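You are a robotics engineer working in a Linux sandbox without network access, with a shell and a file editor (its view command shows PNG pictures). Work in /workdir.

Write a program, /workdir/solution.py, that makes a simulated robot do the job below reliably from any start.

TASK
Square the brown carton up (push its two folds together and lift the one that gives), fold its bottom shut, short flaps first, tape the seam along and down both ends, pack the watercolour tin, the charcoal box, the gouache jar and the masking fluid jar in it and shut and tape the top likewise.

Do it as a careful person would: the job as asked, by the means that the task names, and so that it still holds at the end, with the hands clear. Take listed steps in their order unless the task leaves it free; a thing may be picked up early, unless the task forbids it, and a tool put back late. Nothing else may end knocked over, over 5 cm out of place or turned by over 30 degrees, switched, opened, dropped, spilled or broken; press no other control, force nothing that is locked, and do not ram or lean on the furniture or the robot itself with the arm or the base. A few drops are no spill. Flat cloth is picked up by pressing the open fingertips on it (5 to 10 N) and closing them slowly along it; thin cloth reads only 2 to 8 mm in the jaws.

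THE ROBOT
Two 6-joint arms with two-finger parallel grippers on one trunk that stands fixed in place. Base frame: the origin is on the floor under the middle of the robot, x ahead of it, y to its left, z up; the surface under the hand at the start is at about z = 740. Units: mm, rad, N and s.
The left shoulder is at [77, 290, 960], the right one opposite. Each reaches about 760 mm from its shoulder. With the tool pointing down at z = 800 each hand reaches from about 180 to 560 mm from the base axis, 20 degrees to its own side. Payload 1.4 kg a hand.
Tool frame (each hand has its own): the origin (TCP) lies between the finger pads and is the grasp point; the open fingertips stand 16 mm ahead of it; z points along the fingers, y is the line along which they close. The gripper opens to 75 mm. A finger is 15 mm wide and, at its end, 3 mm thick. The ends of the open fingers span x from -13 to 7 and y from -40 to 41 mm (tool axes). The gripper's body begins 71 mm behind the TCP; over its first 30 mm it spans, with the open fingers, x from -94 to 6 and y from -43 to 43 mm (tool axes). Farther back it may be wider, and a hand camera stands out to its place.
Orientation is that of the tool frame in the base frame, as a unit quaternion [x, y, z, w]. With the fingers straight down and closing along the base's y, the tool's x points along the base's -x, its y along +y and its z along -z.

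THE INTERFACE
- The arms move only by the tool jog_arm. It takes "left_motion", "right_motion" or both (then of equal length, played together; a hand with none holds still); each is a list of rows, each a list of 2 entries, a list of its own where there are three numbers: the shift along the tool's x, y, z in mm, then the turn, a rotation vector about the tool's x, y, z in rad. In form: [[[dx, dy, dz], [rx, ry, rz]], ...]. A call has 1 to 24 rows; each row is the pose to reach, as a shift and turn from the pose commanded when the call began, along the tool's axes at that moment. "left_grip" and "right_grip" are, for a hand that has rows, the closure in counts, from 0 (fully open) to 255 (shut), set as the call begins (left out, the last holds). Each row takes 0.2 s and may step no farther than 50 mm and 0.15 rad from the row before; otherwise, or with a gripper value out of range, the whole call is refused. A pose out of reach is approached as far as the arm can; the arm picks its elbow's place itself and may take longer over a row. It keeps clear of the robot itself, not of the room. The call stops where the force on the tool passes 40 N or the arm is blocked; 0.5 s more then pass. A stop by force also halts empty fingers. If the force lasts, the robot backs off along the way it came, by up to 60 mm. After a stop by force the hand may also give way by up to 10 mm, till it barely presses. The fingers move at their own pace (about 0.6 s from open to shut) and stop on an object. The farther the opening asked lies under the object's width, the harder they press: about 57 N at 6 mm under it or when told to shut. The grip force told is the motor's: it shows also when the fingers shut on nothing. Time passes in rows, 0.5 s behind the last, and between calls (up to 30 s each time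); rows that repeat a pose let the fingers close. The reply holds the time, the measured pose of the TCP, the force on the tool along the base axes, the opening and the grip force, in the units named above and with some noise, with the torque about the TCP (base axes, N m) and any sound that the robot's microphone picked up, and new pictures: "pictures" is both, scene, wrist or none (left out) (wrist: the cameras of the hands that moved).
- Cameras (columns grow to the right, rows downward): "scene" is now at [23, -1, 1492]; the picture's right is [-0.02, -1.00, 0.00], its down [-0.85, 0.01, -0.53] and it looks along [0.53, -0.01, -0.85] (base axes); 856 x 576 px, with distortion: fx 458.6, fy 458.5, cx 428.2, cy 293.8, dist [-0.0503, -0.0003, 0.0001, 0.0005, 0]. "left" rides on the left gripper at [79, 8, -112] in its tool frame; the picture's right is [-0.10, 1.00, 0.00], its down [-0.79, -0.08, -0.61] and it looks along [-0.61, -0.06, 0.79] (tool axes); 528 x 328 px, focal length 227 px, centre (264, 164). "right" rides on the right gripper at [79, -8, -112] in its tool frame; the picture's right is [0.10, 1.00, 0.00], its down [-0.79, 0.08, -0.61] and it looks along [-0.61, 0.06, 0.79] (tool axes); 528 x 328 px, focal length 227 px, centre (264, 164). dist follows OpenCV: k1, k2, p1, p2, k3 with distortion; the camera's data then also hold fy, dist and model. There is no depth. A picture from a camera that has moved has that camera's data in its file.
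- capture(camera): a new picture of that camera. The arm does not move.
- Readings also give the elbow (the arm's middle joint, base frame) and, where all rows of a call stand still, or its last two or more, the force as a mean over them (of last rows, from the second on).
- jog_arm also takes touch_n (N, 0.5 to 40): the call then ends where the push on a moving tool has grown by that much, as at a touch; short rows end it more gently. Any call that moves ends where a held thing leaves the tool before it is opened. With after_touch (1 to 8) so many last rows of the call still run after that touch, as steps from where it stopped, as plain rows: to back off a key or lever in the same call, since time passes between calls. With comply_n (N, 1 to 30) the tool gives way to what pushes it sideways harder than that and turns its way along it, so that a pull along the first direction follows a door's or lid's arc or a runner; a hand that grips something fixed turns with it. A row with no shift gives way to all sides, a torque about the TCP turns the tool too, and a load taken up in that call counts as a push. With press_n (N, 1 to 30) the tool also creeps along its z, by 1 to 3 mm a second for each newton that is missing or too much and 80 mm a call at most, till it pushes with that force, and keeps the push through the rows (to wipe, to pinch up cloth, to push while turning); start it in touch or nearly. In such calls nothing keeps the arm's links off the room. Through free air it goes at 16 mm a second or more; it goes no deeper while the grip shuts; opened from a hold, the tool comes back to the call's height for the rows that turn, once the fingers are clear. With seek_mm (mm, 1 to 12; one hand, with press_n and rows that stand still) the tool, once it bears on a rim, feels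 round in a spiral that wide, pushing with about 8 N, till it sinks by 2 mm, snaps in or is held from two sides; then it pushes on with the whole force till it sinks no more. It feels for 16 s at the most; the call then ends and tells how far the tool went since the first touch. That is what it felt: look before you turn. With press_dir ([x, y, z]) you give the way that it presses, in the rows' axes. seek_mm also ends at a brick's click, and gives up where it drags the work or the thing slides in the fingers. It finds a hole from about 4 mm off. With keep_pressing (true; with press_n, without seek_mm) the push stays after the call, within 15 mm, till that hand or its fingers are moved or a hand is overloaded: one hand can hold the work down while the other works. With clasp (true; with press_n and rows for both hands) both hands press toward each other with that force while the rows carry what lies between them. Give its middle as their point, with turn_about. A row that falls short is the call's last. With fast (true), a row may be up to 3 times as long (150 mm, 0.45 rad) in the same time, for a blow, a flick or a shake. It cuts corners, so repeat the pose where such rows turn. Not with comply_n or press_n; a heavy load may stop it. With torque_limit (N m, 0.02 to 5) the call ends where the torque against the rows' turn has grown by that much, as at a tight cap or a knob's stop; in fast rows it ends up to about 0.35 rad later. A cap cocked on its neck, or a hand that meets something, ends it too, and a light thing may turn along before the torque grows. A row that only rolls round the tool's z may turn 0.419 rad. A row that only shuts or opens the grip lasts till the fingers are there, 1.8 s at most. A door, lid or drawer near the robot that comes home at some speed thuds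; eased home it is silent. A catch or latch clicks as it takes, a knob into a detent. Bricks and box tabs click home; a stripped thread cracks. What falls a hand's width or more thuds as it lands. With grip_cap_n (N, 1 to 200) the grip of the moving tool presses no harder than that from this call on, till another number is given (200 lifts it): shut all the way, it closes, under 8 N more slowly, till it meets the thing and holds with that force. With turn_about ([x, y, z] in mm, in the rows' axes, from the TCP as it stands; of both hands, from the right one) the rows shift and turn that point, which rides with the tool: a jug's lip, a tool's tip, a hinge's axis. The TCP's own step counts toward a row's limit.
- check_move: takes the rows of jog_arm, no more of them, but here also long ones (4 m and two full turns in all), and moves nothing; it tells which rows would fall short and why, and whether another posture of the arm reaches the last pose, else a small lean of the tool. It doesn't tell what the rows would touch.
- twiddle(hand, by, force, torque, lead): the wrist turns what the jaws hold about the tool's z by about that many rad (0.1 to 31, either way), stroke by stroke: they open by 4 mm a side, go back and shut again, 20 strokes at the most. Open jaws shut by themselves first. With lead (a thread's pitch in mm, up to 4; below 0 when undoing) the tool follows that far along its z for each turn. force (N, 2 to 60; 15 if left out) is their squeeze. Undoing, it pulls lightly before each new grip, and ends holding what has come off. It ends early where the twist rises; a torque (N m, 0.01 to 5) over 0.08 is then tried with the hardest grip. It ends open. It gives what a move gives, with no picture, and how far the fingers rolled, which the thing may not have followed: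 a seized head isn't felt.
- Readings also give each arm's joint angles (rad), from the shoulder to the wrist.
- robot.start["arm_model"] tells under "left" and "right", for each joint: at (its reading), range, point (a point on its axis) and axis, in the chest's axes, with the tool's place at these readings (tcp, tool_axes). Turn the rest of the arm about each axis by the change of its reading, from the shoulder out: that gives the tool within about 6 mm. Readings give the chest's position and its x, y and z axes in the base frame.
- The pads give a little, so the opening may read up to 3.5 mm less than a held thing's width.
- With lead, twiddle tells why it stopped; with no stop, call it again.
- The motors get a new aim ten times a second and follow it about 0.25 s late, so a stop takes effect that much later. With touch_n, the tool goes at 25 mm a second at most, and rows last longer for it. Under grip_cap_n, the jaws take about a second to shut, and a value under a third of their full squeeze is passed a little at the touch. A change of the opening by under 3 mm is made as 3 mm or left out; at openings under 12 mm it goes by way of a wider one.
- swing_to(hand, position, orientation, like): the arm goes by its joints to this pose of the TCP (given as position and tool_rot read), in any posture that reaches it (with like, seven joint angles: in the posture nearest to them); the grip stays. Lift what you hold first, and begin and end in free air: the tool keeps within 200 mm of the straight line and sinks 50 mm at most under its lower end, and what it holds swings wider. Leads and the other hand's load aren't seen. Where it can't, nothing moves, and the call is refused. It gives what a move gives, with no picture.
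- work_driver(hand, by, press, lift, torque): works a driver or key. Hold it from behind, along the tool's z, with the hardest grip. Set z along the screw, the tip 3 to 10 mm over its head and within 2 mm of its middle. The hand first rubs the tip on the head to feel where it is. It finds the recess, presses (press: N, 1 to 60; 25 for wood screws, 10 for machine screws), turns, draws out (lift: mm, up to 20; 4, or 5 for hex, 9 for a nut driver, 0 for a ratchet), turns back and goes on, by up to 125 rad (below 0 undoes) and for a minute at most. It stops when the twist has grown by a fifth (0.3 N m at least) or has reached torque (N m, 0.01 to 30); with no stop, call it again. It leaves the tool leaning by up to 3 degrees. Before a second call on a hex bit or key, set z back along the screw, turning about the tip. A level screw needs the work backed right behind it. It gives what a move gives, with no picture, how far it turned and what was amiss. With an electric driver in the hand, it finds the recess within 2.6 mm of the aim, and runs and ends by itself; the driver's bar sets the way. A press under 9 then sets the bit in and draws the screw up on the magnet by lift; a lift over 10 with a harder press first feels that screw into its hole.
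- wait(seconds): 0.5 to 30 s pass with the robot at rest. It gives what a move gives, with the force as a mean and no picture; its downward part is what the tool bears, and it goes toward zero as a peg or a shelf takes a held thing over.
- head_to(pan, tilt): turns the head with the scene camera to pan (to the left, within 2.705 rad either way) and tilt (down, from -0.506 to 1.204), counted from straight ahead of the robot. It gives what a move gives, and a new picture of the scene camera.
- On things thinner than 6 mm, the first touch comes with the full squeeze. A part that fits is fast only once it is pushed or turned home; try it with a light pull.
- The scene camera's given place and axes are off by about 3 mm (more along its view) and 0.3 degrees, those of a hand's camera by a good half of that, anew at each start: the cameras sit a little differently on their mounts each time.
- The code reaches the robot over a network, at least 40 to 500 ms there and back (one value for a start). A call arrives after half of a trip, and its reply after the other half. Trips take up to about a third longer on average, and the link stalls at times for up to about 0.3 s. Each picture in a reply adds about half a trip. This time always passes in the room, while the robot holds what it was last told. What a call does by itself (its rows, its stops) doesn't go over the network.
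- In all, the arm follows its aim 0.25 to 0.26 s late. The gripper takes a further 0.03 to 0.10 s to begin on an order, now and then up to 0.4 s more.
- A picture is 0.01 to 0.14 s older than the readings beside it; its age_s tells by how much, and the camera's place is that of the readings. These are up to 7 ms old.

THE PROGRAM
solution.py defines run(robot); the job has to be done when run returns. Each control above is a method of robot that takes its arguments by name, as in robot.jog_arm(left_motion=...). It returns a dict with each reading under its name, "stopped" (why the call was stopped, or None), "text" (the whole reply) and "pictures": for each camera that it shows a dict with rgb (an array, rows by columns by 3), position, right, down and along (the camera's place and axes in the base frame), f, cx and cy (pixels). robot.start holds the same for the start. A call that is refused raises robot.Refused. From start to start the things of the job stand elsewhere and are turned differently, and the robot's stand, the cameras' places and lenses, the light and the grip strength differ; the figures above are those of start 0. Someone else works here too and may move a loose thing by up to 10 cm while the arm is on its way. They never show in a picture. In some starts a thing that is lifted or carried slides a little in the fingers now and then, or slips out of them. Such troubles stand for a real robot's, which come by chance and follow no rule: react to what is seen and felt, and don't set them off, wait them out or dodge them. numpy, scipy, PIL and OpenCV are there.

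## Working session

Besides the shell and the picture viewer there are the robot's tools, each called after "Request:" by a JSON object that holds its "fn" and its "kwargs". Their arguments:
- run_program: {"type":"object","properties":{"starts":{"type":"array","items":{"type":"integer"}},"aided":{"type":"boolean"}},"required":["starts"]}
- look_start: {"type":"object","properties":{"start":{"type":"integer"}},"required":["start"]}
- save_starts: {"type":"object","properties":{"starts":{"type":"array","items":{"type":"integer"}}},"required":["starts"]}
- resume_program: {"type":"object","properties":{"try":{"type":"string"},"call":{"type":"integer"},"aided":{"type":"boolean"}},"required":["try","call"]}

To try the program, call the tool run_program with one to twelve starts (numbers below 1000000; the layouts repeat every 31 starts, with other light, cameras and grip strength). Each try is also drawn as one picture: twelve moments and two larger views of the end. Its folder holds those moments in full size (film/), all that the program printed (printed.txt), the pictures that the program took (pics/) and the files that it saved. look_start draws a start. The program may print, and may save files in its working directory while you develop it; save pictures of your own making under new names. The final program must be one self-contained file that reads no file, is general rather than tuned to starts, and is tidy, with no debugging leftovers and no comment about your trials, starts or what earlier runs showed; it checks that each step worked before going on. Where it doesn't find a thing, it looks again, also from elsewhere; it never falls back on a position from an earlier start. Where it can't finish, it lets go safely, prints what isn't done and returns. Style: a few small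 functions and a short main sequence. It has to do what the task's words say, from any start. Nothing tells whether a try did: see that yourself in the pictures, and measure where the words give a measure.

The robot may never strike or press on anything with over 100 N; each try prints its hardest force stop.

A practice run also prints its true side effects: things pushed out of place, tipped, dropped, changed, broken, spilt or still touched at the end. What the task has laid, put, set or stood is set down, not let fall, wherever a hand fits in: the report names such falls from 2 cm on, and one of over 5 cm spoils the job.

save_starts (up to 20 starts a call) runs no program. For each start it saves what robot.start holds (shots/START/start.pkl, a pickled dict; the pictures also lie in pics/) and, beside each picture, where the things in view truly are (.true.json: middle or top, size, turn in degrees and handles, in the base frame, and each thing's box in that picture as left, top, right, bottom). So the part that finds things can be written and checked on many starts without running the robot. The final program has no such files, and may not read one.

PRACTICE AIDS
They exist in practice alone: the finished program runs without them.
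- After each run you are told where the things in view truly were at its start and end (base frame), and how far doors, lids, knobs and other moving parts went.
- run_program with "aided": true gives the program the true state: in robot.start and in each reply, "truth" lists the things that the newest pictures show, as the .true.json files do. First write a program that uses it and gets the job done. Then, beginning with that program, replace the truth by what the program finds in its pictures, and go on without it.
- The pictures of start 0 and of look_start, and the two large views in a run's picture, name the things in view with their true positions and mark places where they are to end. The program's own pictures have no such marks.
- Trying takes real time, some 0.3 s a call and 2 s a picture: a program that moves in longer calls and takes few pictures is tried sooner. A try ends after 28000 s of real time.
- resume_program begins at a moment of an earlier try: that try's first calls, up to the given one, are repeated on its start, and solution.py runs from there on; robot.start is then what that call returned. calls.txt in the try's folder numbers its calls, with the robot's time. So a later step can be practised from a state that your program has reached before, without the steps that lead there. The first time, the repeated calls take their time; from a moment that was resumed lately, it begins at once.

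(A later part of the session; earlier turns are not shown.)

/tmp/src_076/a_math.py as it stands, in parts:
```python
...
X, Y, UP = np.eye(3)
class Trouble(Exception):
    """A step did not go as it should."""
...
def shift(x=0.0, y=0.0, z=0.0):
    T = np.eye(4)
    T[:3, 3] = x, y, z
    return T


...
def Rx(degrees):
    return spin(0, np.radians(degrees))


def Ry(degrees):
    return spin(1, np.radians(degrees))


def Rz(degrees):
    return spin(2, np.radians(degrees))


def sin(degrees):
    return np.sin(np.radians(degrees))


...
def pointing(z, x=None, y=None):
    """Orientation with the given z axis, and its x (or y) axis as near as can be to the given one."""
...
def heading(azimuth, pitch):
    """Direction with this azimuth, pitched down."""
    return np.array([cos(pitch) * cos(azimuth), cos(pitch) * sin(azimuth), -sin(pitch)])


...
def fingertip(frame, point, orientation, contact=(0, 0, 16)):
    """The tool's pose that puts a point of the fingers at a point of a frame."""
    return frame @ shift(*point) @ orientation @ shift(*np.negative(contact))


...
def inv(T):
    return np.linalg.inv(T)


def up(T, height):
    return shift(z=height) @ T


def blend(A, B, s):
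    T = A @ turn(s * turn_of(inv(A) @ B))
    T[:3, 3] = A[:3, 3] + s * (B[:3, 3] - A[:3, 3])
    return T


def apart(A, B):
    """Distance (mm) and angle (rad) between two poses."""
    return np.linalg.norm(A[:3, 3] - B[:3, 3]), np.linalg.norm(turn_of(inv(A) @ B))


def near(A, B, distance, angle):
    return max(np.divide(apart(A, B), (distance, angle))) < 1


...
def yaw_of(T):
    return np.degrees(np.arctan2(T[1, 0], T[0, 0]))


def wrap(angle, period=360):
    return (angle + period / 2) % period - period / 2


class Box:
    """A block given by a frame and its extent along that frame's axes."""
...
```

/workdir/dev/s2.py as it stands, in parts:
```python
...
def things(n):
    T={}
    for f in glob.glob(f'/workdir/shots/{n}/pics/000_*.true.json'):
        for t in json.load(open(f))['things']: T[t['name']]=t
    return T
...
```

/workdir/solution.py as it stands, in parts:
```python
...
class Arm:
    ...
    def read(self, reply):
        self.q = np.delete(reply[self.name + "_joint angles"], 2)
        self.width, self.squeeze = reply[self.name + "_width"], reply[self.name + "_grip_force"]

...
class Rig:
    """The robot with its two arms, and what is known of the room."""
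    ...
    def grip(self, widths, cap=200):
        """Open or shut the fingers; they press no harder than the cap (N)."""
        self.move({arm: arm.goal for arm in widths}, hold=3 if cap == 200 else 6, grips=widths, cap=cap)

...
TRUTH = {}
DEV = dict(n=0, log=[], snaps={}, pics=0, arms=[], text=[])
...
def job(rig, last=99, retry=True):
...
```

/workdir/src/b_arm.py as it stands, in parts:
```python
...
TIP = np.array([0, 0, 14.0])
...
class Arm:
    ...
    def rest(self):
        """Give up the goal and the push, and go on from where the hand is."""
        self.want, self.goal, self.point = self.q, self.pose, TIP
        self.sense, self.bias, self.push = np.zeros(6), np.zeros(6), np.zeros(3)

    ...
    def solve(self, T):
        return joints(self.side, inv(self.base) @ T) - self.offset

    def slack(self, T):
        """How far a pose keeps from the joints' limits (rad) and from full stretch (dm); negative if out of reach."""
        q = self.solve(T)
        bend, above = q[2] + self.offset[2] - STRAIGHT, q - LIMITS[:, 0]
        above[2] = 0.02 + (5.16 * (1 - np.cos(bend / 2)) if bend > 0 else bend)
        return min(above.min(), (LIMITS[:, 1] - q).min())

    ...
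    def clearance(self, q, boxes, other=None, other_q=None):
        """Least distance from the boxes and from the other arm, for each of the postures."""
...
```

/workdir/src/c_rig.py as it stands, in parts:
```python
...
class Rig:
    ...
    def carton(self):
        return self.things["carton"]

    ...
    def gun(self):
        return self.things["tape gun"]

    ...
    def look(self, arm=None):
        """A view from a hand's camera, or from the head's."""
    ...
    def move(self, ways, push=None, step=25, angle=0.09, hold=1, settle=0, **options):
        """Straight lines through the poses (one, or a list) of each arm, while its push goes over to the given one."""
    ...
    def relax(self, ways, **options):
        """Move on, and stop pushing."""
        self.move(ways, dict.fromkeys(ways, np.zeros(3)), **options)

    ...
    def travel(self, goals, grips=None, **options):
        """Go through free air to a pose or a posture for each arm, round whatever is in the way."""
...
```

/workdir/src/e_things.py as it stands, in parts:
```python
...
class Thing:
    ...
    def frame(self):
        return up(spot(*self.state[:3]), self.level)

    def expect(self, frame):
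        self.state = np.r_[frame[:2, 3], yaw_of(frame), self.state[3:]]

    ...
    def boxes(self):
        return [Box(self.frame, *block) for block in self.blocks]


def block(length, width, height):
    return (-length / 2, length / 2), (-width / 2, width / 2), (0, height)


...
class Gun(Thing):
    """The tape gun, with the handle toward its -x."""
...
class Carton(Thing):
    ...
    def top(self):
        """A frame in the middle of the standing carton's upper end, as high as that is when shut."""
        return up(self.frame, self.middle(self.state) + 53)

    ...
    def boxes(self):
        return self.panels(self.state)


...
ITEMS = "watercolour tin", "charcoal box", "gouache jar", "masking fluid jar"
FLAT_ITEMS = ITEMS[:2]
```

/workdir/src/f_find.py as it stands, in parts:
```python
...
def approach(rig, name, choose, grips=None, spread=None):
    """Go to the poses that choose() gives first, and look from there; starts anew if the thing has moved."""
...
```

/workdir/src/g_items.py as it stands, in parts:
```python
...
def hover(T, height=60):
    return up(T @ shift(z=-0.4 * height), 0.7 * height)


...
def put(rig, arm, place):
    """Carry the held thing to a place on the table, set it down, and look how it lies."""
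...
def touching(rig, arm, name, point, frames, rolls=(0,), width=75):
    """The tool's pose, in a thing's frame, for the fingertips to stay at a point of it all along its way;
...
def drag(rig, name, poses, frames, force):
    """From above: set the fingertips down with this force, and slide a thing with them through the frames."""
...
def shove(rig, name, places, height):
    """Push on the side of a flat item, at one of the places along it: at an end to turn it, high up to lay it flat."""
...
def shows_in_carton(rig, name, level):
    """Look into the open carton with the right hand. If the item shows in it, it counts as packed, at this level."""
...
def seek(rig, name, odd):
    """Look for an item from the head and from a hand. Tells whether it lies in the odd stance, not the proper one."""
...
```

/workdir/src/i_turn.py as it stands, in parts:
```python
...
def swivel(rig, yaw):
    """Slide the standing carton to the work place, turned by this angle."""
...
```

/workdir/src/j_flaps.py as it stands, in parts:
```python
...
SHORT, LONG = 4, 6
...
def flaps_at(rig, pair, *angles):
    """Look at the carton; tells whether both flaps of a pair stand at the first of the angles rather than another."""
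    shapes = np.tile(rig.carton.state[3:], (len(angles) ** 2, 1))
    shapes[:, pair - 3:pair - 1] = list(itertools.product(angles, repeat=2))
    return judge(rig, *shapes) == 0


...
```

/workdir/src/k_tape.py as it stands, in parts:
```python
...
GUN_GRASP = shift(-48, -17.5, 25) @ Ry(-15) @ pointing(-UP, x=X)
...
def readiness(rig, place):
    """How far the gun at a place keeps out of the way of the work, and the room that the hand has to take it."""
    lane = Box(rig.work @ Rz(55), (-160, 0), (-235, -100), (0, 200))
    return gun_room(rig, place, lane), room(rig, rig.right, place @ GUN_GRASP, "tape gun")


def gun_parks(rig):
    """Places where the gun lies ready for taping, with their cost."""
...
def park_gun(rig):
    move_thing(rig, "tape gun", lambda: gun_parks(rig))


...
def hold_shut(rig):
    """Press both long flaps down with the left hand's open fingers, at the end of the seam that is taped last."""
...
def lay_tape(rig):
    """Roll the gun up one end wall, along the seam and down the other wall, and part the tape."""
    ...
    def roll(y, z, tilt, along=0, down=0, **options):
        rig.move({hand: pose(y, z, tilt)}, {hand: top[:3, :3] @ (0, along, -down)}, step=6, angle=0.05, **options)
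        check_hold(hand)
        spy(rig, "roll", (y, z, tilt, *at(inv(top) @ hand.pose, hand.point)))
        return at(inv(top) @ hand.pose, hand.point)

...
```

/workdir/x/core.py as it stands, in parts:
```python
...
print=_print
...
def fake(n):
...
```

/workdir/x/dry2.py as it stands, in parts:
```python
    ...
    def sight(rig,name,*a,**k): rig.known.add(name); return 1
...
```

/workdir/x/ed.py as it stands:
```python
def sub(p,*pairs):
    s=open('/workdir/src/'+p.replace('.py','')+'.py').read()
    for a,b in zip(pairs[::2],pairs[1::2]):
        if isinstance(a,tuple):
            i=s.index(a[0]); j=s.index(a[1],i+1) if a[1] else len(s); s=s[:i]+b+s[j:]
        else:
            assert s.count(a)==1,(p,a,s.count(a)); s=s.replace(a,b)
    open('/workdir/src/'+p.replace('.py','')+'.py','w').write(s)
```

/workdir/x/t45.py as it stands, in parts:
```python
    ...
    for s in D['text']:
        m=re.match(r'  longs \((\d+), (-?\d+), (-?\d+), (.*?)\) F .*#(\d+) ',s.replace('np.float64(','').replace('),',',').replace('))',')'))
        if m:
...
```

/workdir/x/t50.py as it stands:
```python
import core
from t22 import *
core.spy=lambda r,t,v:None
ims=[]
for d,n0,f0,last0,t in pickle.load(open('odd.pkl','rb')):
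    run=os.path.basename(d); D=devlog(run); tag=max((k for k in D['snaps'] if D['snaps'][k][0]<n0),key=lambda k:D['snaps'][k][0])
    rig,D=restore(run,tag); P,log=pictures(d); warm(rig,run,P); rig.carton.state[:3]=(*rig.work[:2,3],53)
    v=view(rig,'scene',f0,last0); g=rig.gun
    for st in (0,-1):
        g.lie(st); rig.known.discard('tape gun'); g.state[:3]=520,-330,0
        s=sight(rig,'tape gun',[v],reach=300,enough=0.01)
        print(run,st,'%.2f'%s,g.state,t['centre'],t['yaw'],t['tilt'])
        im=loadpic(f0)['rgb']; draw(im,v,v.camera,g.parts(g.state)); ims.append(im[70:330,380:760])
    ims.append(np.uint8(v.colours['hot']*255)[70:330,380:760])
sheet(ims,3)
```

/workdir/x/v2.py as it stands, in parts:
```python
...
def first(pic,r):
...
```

View /workdir/x/a.png

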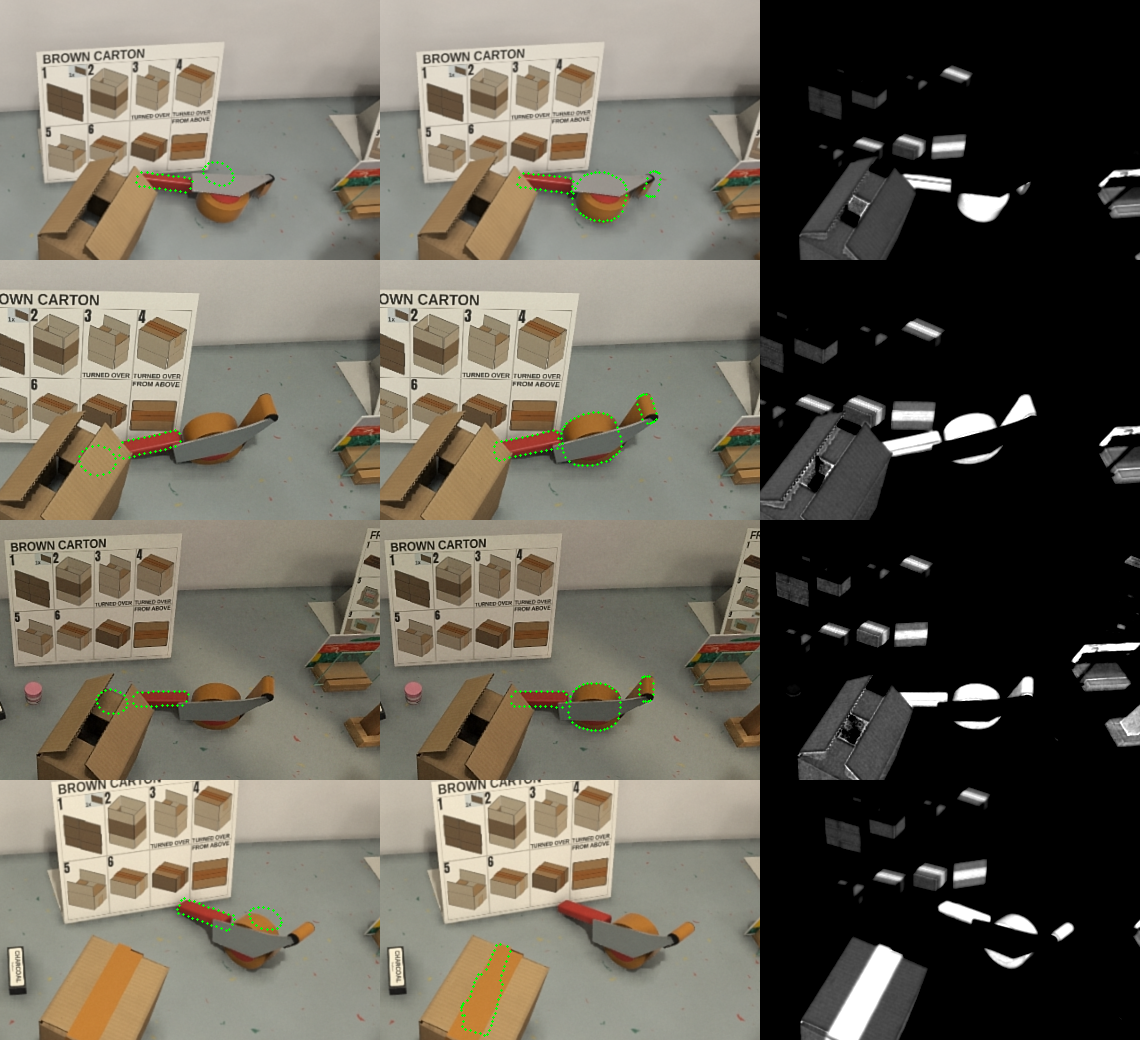

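```bash
cd /workdir/x; cat > e16.py <<'E'
from ed import sub
sub('e_things', '''        self.blocks = ((-20, 92), (-46, 64), (0, 58)), ((-153, -20), (-29, -6), (0, 46)), ((60, 155), (-64, -15), (0, 58))
''', '''        self.blocks = [((-20, 92), (-46, 64), (0, 58)), ((-153, -20), (-29, -6), (0, 46)),
                       ((60, 155), (-64, -15), (0, 58))]
''', '''self.blocks = ((-190, -50), (-20, 20), (0, 75)), ((-55, 100), (-30, 30), (0, 160))''',
'''self.blocks = [((-190, -50), (-20, 20), (0, 75)), ((-55, 100), (-30, 30), (0, 160))]''')
sub('f_find', '''    taken = rig.gun.boxes() if name in ITEMS and "tape gun" in rig.known else []
''', '''    taken = rig.gun.boxes() if name in ITEMS and "tape gun" in rig.known else []
    taken += [Box(rig.carton.frame, *block(220, 280, 99))] * (name == "tape gun")
''')
sub('g_items', 'near(P, B, 30, 0.3)', 'near(P, B, 40, 0.3)',
'''    """Look for an item from the head and from a hand.''', '''    """Look for a thing from the head and from a hand.''',
('def recover(rig, name):', None), '''def pull_over(rig):
    """Tip the gun that stands on its edge onto its plate, by the top of its roll."""
    frames = [rig.gun.frame @ shift(y=-way) for way in np.linspace(0, 110, 7)]
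    T = touching(rig, rig.right, "tape gun", (0, 62, 96), frames, width=0)
    if T is None:
        raise Trouble("no hand gets at the tape gun")
    rig.travel({rig.right: hover(frames[0] @ T)}, {rig.right: 0})
    drag(rig, "tape gun", {rig.right: T}, frames, 0)


def recover(rig, name):
    """Find a thing that has slipped from the fingers, and lay it flat if it stands on its edge."""
    thing = rig.things[name]
    if name == "tape gun":
        if seek(rig, name, -1):
            rig.known.discard(name)
            pull_over(rig)
            if seek(rig, name, -1):
                rig.known.discard(name)
                raise Trouble("the tape gun stays on its edge")
    elif rig.carton.state[8] == 3 and apart(thing.frame, rig.carton.frame)[0] < 220 and shows_in_carton(rig, name, 8):
        return
    elif seek(rig, name, -1) and name in FLAT_ITEMS:
        shove(rig, name, (0, -25, 25), thing.height - 7)
        seek(rig, name, 1)


def refresh(rig):
    """Look whether anything on the table has moved, and for whatever has slipped from the fingers."""
    view = rig.look()
    loose = [name for name in ("tape gun", *ITEMS) if not rig.things[name].level]
    for name in loose:
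        if name in rig.known:
            sight(rig, name, [view])
    for name in loose:
        if name not in rig.known:
            recover(rig, name)
''')
sub('f_find', 'rig.known -= {name} & set(ITEMS)', 'rig.known -= {name} - {"carton"}')
sub('y_main', '''    for tries_left in (3, 2, 1, 0):
        try:
            if tries_left < 3:
''', '''    for tries in range(TRIES):
        try:
            if tries:
''', 'if not tries_left:', 'if tries == TRIES - 1:',
'''the job

''', '''the job

TRIES = 6


''')
sub('k_tape', ('def take_gun(rig):', '    approach(rig, "tape gun", choose, 75)'), '''def ready_gun(rig):
    if min(readiness(rig, rig.gun.frame) + np.array([12, 0])) < 0:
        park_gun(rig)


def take_gun(rig):
    """Take the gun for taping; if it doesn't lie right for that, turn it first."""
    def choose():
        ready_gun(rig)
        return [{rig.right: hover(rig.gun.frame @ GUN_GRASP)}]

''',
('def gun_way(rig):', '    return [T for T in poses'), '''def rolling(rig, y, z, tilt):
    """The upright gun's frame, with its roller at this point along the seam and over it."""
    return rig.carton.top @ shift(0, y, z) @ Rx(tilt) @ pointing(-X, x=-UP) @ shift(*-Gun.ROLLER)


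def gun_way(rig):
    """Poses that turn the gun and bring it beside the carton, low and leaning so that it would fall on its side."""
    def leaning(frame, pitch):
        return frame @ shift(z=25 + 155 * sin(pitch)) @ Ry(pitch) @ GUN_GRASP

    hand, lying = rig.right, rig.gun.frame
    swing = wrap(rig.carton.state[2] + 70 - yaw_of(lying)) + 110
    poses = [leaning(lying @ Rz(swing * share), 42 * share) for share in (1 / 3, 2 / 3)]
    poses.append(leaning(rig.carton.frame @ shift(-35, -215) @ Rz(180), 42))
''',
'''        return top @ shift(0, y, z) @ Rx(tilt) @ pointing(-X, x=-UP) @ shift(*-Gun.ROLLER) @ hand.grasp
''', '''        return rolling(rig, y, z, tilt) @ hand.grasp
''',
'def check_tape(rig):', 'def is_taped(rig):',
'''    if not flaps_at(rig, LONG, 90, 50):
        raise Trouble("the tape doesn't hold the flaps shut")
''', '''    if rig.carton.state[6:8].min() < 70 or not flaps_at(rig, LONG, 90, 50):
        return False
''',
('    if min(shows) < 0.15:', 'def return_gun'), '''    return min(shows) > 0.15


def tape_once(rig):
    flaps_at(rig, LONG, 50, 90)
    swivel(rig, 53)
    take_gun(rig)
    hold_shut(rig)
    for T in gun_way(rig):
        rig.travel({rig.right: T}, hold=0)
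    lay_tape(rig)
    rig.relax({rig.left: up(rig.left.goal, 60)})
    for T in gun_way(rig)[::-1]:
        rig.travel({rig.right: T}, hold=0)
    put(rig, rig.right, rig.gun.frame)
    rig.right.point = TIP


def tape_seam(rig):
    if is_taped(rig):
        return ready_gun(rig)
    tape_once(rig)
    if not is_taped(rig):
        raise Trouble("the tape has a gap")


''')
E
python e16.py; python t50.py; cat dry2.py | head -70
```

```text
086_start13 0 0.43 [ 577.8 -420.4 -104. ] [543.0, -420.0, 767.0] -106.0 176
086_start13 -1 0.45 [ 507.2 -435.3 -122.4] [543.0, -420.0, 767.0] -106.0 176
086_start214 0 0.48 [ 537.8 -172.7  100.4] [558.0, -340.0, 789.0] -95.0 90
086_start214 -1 0.63 [ 551.4 -369.8  -95.4] [558.0, -340.0, 789.0] -95.0 90
086_start216 0 0.40 [ 586.8 -236.    86.2] [556.0, -399.0, 789.0] -113.0 90
086_start216 -1 0.68 [ 542.1 -431.  -113.5] [556.0, -399.0, 789.0] -113.0 90
087_start345 0 0.39 [ 676.9 -509.4 -123.2] [632.0, -463.0, 789.0] -148.0 90
087_start345 -1 0.70 [ 598.4 -484.2 -148.6] [632.0, -463.0, 789.0] -148.0 90
# kinematic dry run of the whole job on true layouts, with collision warnings: dry2.py n [n...]
import core,sys,time
from core import *
core.DRY=True; P=core._print
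def fakeshove(rig,name,*a):
    shove(rig,name,*a); t=rig.things[name]; sh=at(inv(t.frame),(60,300,0)); side=np.sign(sh[1]); end=-np.sign(sh[0])
    t.expect(t.frame@shift(-end*34)@Rz(-35*side*end)@shift(end*34)); P('shove',name)
def go(n):
    rig=fake(n); st=rig.robot.start; clock=[0]; warn={}; now=['']
    class R:
        start=st; Refused=ZeroDivisionError
        def __getattr__(s,k):
            def f(**kw):
                clock[0]+=0.2*max([len(v) for k,v in kw.items() if 'motion' in k]+[0])+.7
                for a in rig.arms:
                    if a.name+'_grip' in kw:
                        a.width=75*(1-kw[a.name+'_grip']/255); fr=sys._getframe(); names=[]
                        while fr: names.append(fr.f_code.co_name); fr=fr.f_back
                        if 'pick' in names: a.width=min((t for k,t in rig.things.items() if k!='carton'),key=lambda t:np.hypot(*(t.state[:2]-a.goal[:2,3]))).width-1
                        elif {'lead_by_flap','true_up'}&set(names) and a.width<1: a.width=3
                    a.q=a.want
                return dict(stopped=None,heard='rip, rip, rip')
            return f
    rig.robot=R(); rig.look=lambda arm=None:None
    def sight(rig,name,*a,**k): rig.known.add(name); return 1
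    def judge(rig,*shapes):
        fr=sys._getframe(1); k=fr.f_code.co_name; i=0
        if k in('square_up','tip_over'): i=(fr.f_locals['_']>0)==(k=='square_up')
        rig.stand_aside(); rig.carton.state=np.r_[rig.carton.state[:3],shapes[int(i)]]; return int(i)
    core.judge=judge; core.shove=fakeshove; core.tape_shows=lambda *a:1; core.sight=sight; core.feel_table=lambda rig,poses: rig.move(poses); core.print=lambda *a,**k:None
    old=core.Arm.aim
    def aim(a,T):
        r=old(a,T); fr=sys._getframe(); names=[]
        while fr: names.append(fr.f_code.co_name); fr=fr.f_back
        where=next(k for k in names if k not in ('aim','move','relax','grip','follow','<dictcomp>','<listcomp>','roll','shear','stand_aside','first_end','seam','last_end','cover'))
        def note(k,v,lim):
            key=now[0],where,a.name[0],k
            if v<lim and v<warn.get(key,(99,))[0]: warn[key]=(round(float(v),2 if k=='slack' else None),[int(x) for x in T[:3,3]])
        note('slack',a.slack(T),0.03)
        if where!='travel':
            c,rad=a.balls(a.want); c,rad=c[3:],rad[3:]
            for k,b in zip(('trunk','pole','shL','shR','leaflet','kit'),rig.fixed[1:]): note(k,(b.distance(c)-rad).min(),5)
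            for k in rig.known-{'carton'}:
                if where not in('pick','put') and not rig.things[k].level: note(k[:5],min((b.distance(c)-rad).min() for b in rig.things[k].boxes()),0)
        return r
    core.Arm.aim=aim; t0=time.time()
    try:
        for i,(_,step,*args) in enumerate(STEPS):
            now[0]=i
            if i: step(rig,*args)
    except Trouble as e: warn['FAIL',now[0]]=str(e),[f.name for f in traceback.extract_tb(e.__traceback__)[1:]]
    core.Arm.aim=old
    P(n,'t=%d cpu %d'%(clock[0],time.time()-t0),'; '.join(' '.join(map(str,k))+' '+str(v) for k,v in warn.items()),flush=True)
for n in sys.argv[1:]: go(int(n))
```

```bash
cd /workdir/x; cat > t51.py <<'E'
# gun way: kinematics, pitch per row
import core
from core import *
core.DRY=True
np.set_printoptions(precision=1,suppress=True)
for n in map(int,sys.argv[1:]):
  for turns in (1,3):
    rig=fake(n); c=rig.carton; c.state=np.r_[rig.work[:2,3],53,87,92,92,90,90,turns]
    for k in ITEMS: rig.known.discard(k)
    rig.gun.expect(gun_parks(rig)[0][1]); h=rig.right; h.held,h.grasp=rig.gun,GUN_GRASP; rig.known.discard('tape gun'); h.width=22
    h.q=h.solve(hover(rig.gun.frame@GUN_GRASP,35)); h.rest()
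    rig.left.q=rig.left.solve(fingertip(c.top,(0,70,0),pointing(heading(-90,45),x=-UP),(7,0,16))); rig.left.rest()
    out=[]
    def mv(ways,*a,**k):
        W=ways[h]; G=[T@inv(GUN_GRASP) for T in W]; p=[np.degrees(np.arccos(g[2,2])) for g in G]
        out.append('%d rows(%d up) z%d slack %.2f'%(len(W),sum(x>55 for x in p),max(g[2,3] for g in G),min(h.slack(T) for T in W))); h.q=h.solve(W[-1]); h.rest()
    rig.move=mv
    way=gun_way(rig)
    for T in way+[rolling(rig,-150,-30,10)@GUN_GRASP]: rig.travel({h:T})
    h.q=h.solve(rolling(rig,-100,80,0)@GUN_GRASP); h.rest(); out.append('|')
    for T in way[::-1][:2]: rig.travel({h:T})
    print(n,turns,len(way),way[-1][:3,3],(rolling(rig,-150,-30,10)@GUN_GRASP)[:3,3],'; '.join(out))
E
python t51.py 0 3 7 9 16 18 27 28
```

```text
0 1 3 [ 558.1 -231.8  919.4] [ 584.4 -226.5 1064.9] 25 rows(0 up) z802 slack 0.12; 18 rows(0 up) z837 slack 0.13; 15 rows(0 up) z868 slack 0.41; 16 rows(13 up) z1014 slack 0.44; |; 19 rows(13 up) z1123 slack 0.41; 15 rows(0 up) z866 slack 0.42
0 3 3 [ 558.1 -231.8  919.4] [ 584.4 -226.5  996.9] 25 rows(0 up) z802 slack 0.12; 18 rows(0 up) z837 slack 0.13; 15 rows(0 up) z868 slack 0.41; 22 rows(17 up) z950 slack 0.44; |; 22 rows(15 up) z1059 slack 0.41; 15 rows(0 up) z866 slack 0.42
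3 1 3 [ 558.1 -256.7  919.4] [ 584.4 -251.4 1064.9] 27 rows(0 up) z807 slack 0.27; 12 rows(0 up) z837 slack 0.30; 15 rows(0 up) z868 slack 0.41; 15 rows(12 up) z1014 slack 0.44; |; 20 rows(14 up) z1124 slack 0.41; 15 rows(0 up) z866 slack 0.43
3 3 3 [ 558.1 -256.7  919.4] [ 584.4 -251.4  996.9] 27 rows(0 up) z807 slack 0.27; 12 rows(0 up) z837 slack 0.30; 15 rows(0 up) z868 slack 0.41; 21 rows(16 up) z957 slack 0.44; |; 25 rows(18 up) z1063 slack 0.41; 15 rows(0 up) z866 slack 0.43
7 1 2 [ 558.1 -256.7  919.4] [ 584.4 -251.4 1064.9] 21 rows(0 up) z837 slack 0.51; 14 rows(0 up) z868 slack 0.41; 15 rows(12 up) z1014 slack 0.44; |; 20 rows(14 up) z1124 slack 0.41; 14 rows(0 up) z865 slack 0.42
7 3 2 [ 558.1 -256.7  919.4] [ 584.4 -251.4  996.9] 21 rows(0 up) z837 slack 0.51; 14 rows(0 up) z868 slack 0.41; 21 rows(17 up) z949 slack 0.44; |; 25 rows(18 up) z1063 slack 0.41; 14 rows(0 up) z865 slack 0.42
9 1 3 [ 558.1 -182.8  919.4] [ 584.4 -177.5 1064.9] 19 rows(0 up) z802 slack 0.37; 11 rows(0 up) z837 slack 0.40; 16 rows(0 up) z868 slack 0.38; 18 rows(14 up) z1014 slack 0.40; |; 20 rows(13 up) z1123 slack 0.38; 16 rows(0 up) z866 slack 0.40
9 3 3 [ 558.1 -182.8  919.4] [ 584.4 -177.5  996.9] 19 rows(0 up) z802 slack 0.37; 11 rows(0 up) z837 slack 0.40; 16 rows(0 up) z868 slack 0.38; 24 rows(19 up) z951 slack 0.40; |; 21 rows(14 up) z1060 slack 0.38; 16 rows(0 up) z866 slack 0.40
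16 1 3 [ 568.1 -256.7  919.4] [ 594.4 -251.4 1064.9] 25 rows(0 up) z802 slack 0.22; 14 rows(0 up) z837 slack 0.24; 15 rows(0 up) z868 slack 0.32; 16 rows(13 up) z1014 slack 0.34; |; 21 rows(14 up) z1124 slack 0.32; 15 rows(0 up) z866 slack 0.34
16 3 3 [ 568.1 -256.7  919.4] [ 594.4 -251.4  996.9] 25 rows(0 up) z802 slack 0.22; 14 rows(0 up) z837 slack 0.24; 15 rows(0 up) z868 slack 0.32; 21 rows(17 up) z950 slack 0.35; |; 23 rows(16 up) z1060 slack 0.32; 15 rows(0 up) z866 slack 0.34
18 1 3 [ 568.1 -256.7  919.4] [ 594.4 -251.4 1064.9] 25 rows(0 up) z802 slack 0.22; 14 rows(0 up) z837 slack 0.24; 15 rows(0 up) z868 slack 0.32; 16 rows(13 up) z1014 slack 0.34; |; 21 rows(14 up) z1124 slack 0.32; 15 rows(0 up) z866 slack 0.34
18 3 3 [ 568.1 -256.7  919.4] [ 594.4 -251.4  996.9] 25 rows(0 up) z802 slack 0.22; 14 rows(0 up) z837 slack 0.24; 15 rows(0 up) z868 slack 0.32; 21 rows(17 up) z950 slack 0.35; |; 23 rows(16 up) z1060 slack 0.32; 15 rows(0 up) z866 slack 0.34
27 1 3 [ 568.1 -171.7  919.4] [ 594.4 -166.4 1064.9] 22 rows(0 up) z807 slack 0.31; 12 rows(0 up) z837 slack 0.45; 18 rows(0 up) z868 slack 0.27; 19 rows(15 up) z1014 slack 0.30; |; 21 rows(14 up) z1125 slack 0.27; 18 rows(0 up) z866 slack 0.30
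27 3 3 [ 568.1 -171.7  919.4] [ 594.4 -166.4  996.9] 22 rows(0 up) z807 slack 0.31; 12 rows(0 up) z837 slack 0.45; 18 rows(0 up) z868 slack 0.27; 25 rows(20 up) z953 slack 0.30; |; 20 rows(13 up) z1061 slack 0.27; 18 rows(0 up) z866 slack 0.30
28 1 3 [ 558.1 -192.2  919.4] [ 584.4 -186.9 1064.9] 22 rows(0 up) z802 slack 0.39; 12 rows(0 up) z837 slack 0.42; 15 rows(0 up) z868 slack 0.39; 18 rows(14 up) z1014 slack 0.41; |; 20 rows(13 up) z1123 slack 0.39; 15 rows(0 up) z866 slack 0.42
28 3 3 [ 558.1 -192.2  919.4] [ 584.4 -186.9  996.9] 22 rows(0 up) z802 slack 0.39; 12 rows(0 up) z837 slack 0.42; 15 rows(0 up) z868 slack 0.39; 21 rows(15 up) z954 slack 0.42; |; 21 rows(14 up) z1060 slack 0.39; 15 rows(0 up) z866 slack 0.42/workdir/x/t51.py:15: RuntimeWarning: invalid value encountered in arccos
  W=ways[h]; G=[T@inv(GUN_GRASP) for T in W]; p=[np.degrees(np.arccos(g[2,2])) for g in G]
```

```bash
cd /workdir/x; cat > e17.py <<'E'
from ed import sub
sub('k_tape', ('def rolling(rig, y, z, tilt):', 'def hold_shut'), '''def leaning(frame, pitch):
    """The hand's pose that carries the gun low over a place, nose down, but so little that it would fall flat."""
    return frame @ shift(z=25 + 155 * sin(pitch)) @ Ry(pitch) @ GUN_GRASP


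def beside_carton(rig):
    return leaning(rig.carton.frame @ shift(-35, -215) @ Rz(180), 42)


def gun_way(rig):
    """Poses that turn the gun toward the carton."""
    hand, lying = rig.right, rig.gun.frame
    swing = wrap(rig.carton.state[2] + 70 - yaw_of(lying)) + 110
    poses = [leaning(lying @ Rz(swing * share), 42 * share) for share in (1 / 3, 2 / 3)]
    return [T for T in poses if hand.slack(T) > 0.03 and hand.clearance(hand.solve(T), rig.boxes()) > 8]


''',
'''        return rolling(rig, y, z, tilt) @ hand.grasp
''','''        return top @ shift(0, y, z) @ Rx(tilt) @ pointing(-X, x=-UP) @ shift(*-Gun.ROLLER) @ hand.grasp
''',
'''    rig.travel({hand: pose(-150, -30, 10)})
''', '''    rig.move({hand: pose(-150, -40, 10)}, step=23, angle=0.07, hold=0)
''',
'''pose(-100, 80, 0)]})''', '''pose(-140, 80, 0), beside_carton(rig)]})''',
'''    for T in gun_way(rig):
''', '''    for T in *gun_way(rig), beside_carton(rig):
''')
E
python e17.py; cat > t51.py <<'E'
# gun way: clearance of the direct moves
import core
from core import *
for n in map(int,sys.argv[1:]):
  for turns in (1,3):
    rig=fake(n); c=rig.carton; c.state=np.r_[rig.work[:2,3],53,87,92,92,90,90,turns]
    for k in ITEMS: rig.known.discard(k)
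    h=rig.right; h.held,h.grasp=rig.gun,GUN_GRASP; rig.known.discard('tape gun'); h.width=22
    pose=lambda y,z,t:c.top@shift(0,y,z)@Rx(t)@pointing(-X,x=-UP)@shift(*-Gun.ROLLER)@GUN_GRASP
    o=[]
    for A,B in ((beside_carton(rig),pose(-150,-40,10)),(pose(-140,80,0),beside_carton(rig))):
        W=[blend(A,B,s) for s in np.linspace(0,1,15)]; q=np.array([h.solve(T) for T in W])
        o.append([round(h.clearance(q,b).min()) for b in (c.boxes(),rig.fixed[:1],rig.fixed[1:])]+[round(min(map(h.slack,W)),2)])
    print(n,turns,rig.back.round(),o)
E
python t51.py $(seq 0 30) | awk 'NR%2==0' | cut -c1-100 | sed 's/np.float64//g' | sort -k3,3n | head -8; python t51.py 0 | sed 's/np.float64//g'; timeout 500 python dry2.py 3 16 | cut -c1-900
```

```text
2 3 566.0 [[24, 25, 1, (0.41)], [31, 33, 39, (0.41)]]
3 3 569.0 [[24, 25, 9, (0.41)], [31, 33, 40, (0.41)]]
15 3 577.0 [[24, 25, 50, (0.41)], [31, 33, 68, (0.41)]]
28 3 581.0 [[24, 25, 18, (0.39)], [31, 33, 48, (0.39)]]
25 3 586.0 [[24, 25, 20, (0.41)], [31, 33, 52, (0.41)]]
5 3 598.0 [[24, 25, 42, (0.41)], [31, 33, 73, (0.41)]]
6 3 600.0 [[24, 25, 35, (0.41)], [31, 33, 73, (0.41)]]
19 3 607.0 [[24, 25, 57, (0.36)], [31, 33, 100, (0.36)]]
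0 1 634.0 [[24, 33, 86, (0.41)], [25, 33, 89, (0.41)]]
0 3 634.0 [[24, 25, 53, (0.41)], [31, 33, 89, (0.41)]]
3 t=1025 cpu 37 5 carry l trunk (4, [339, -30, 885]); 6 carry l trunk (4, [343, -26, 885]); 18 carry l trunk (-7, [294, -40, 814]); 18 lay_tape r trunk (-1, [210, 30, 931])
16 t=1086 cpu 39 13 travel r slack (0.02, [407, -182, 991]); 14 travel r slack (0.01, [405, -194, 992]); 18 carry l trunk (-5, [304, -40, 814]); 18 lay_tape r trunk (-1, [220, 30, 931])
```

```bash
cd /workdir/x; python - <<'E'
from ed import sub
sub('k_tape','pose(-150, -40, 10)','pose(-142, -40, 10)')
E
cat > drop2.py <<'E'
def experiment(rig):
    old_move, done = Rig.move, []

    def move(self, ways, *a, **k):
        fr = __import__('sys')._getframe(1)
        if fr.f_code.co_name == 'lay_tape' and rig.carton.state[8] == 3 and not done:
            rnd = np.random.default_rng(int(abs(rig.homes['tape gun'][:2, 3].sum()) * 10))
            back, s = rnd.random() < 0.5, rnd.random()
            hand, way = rig.right, ways.get(rig.right)
            if back and isinstance(way, list) and len(way) == 3:
                way = way[:2] + [blend(way[1], way[2], 0.5 * s)]
            elif not back and k.get('step') == 23:
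                way = blend(hand.goal, way, 0.55 + 0.45 * s)
            else:
                return old_move(self, ways, *a, **k)
            done.append(1)
            old_move(self, {hand: way}, *a, **k)
            G = hand.pose @ inv(hand.grasp)
            print('  DROP', 'back' if back else 'out', '%.2f' % s, G[:3, 3], 'pitch %.0f' % np.degrees(np.arccos(G[2, 2])), '#%d' % DEV['n'])
            rig.grip({hand: 30})
            rig.grip({hand: 0})
            rig.look()
            t = TRUTH.get('red tape gun', {})
            print('  GUN', t.get('centre'), t.get('yaw'), 'tilt', t.get('tilt'))
            raise Trouble('dropped on purpose')
        return old_move(self, ways, *a, **k)
    Rig.move = move
    job(rig)
E
cd ..; cat mk.sh; ./mk.sh x/drop2.py; python -c "
import ast;ast.parse(open('solution.py').read())"
```

```text
#!/bin/bash
# mk.sh exp.py [run tag]: dev build of solution.py
cd /workdir; cat src/[a-y]_*.py src/z_dev.py "$1" > solution.py
if [ -n "$2" ]; then python3 -c "
import pickle,base64,glob
d=(glob.glob('runs/$2')+glob.glob('runs/$2_*'))[0]; n,b=pickle.load(open(d+'/dev.pkl','rb'))['snaps']['$3']; print('resume',d[5:],n)
open('solution.py','a').write('STATE = %r\n'%((n,base64.b64encode(b).decode(),'$3'),))"; else echo "STATE = None" >> solution.py; fi
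echo "run = lambda robot: dev_run(robot, experiment)" >> solution.py
python3 -c "import ast;ast.parse(open('solution.py').read())"
```

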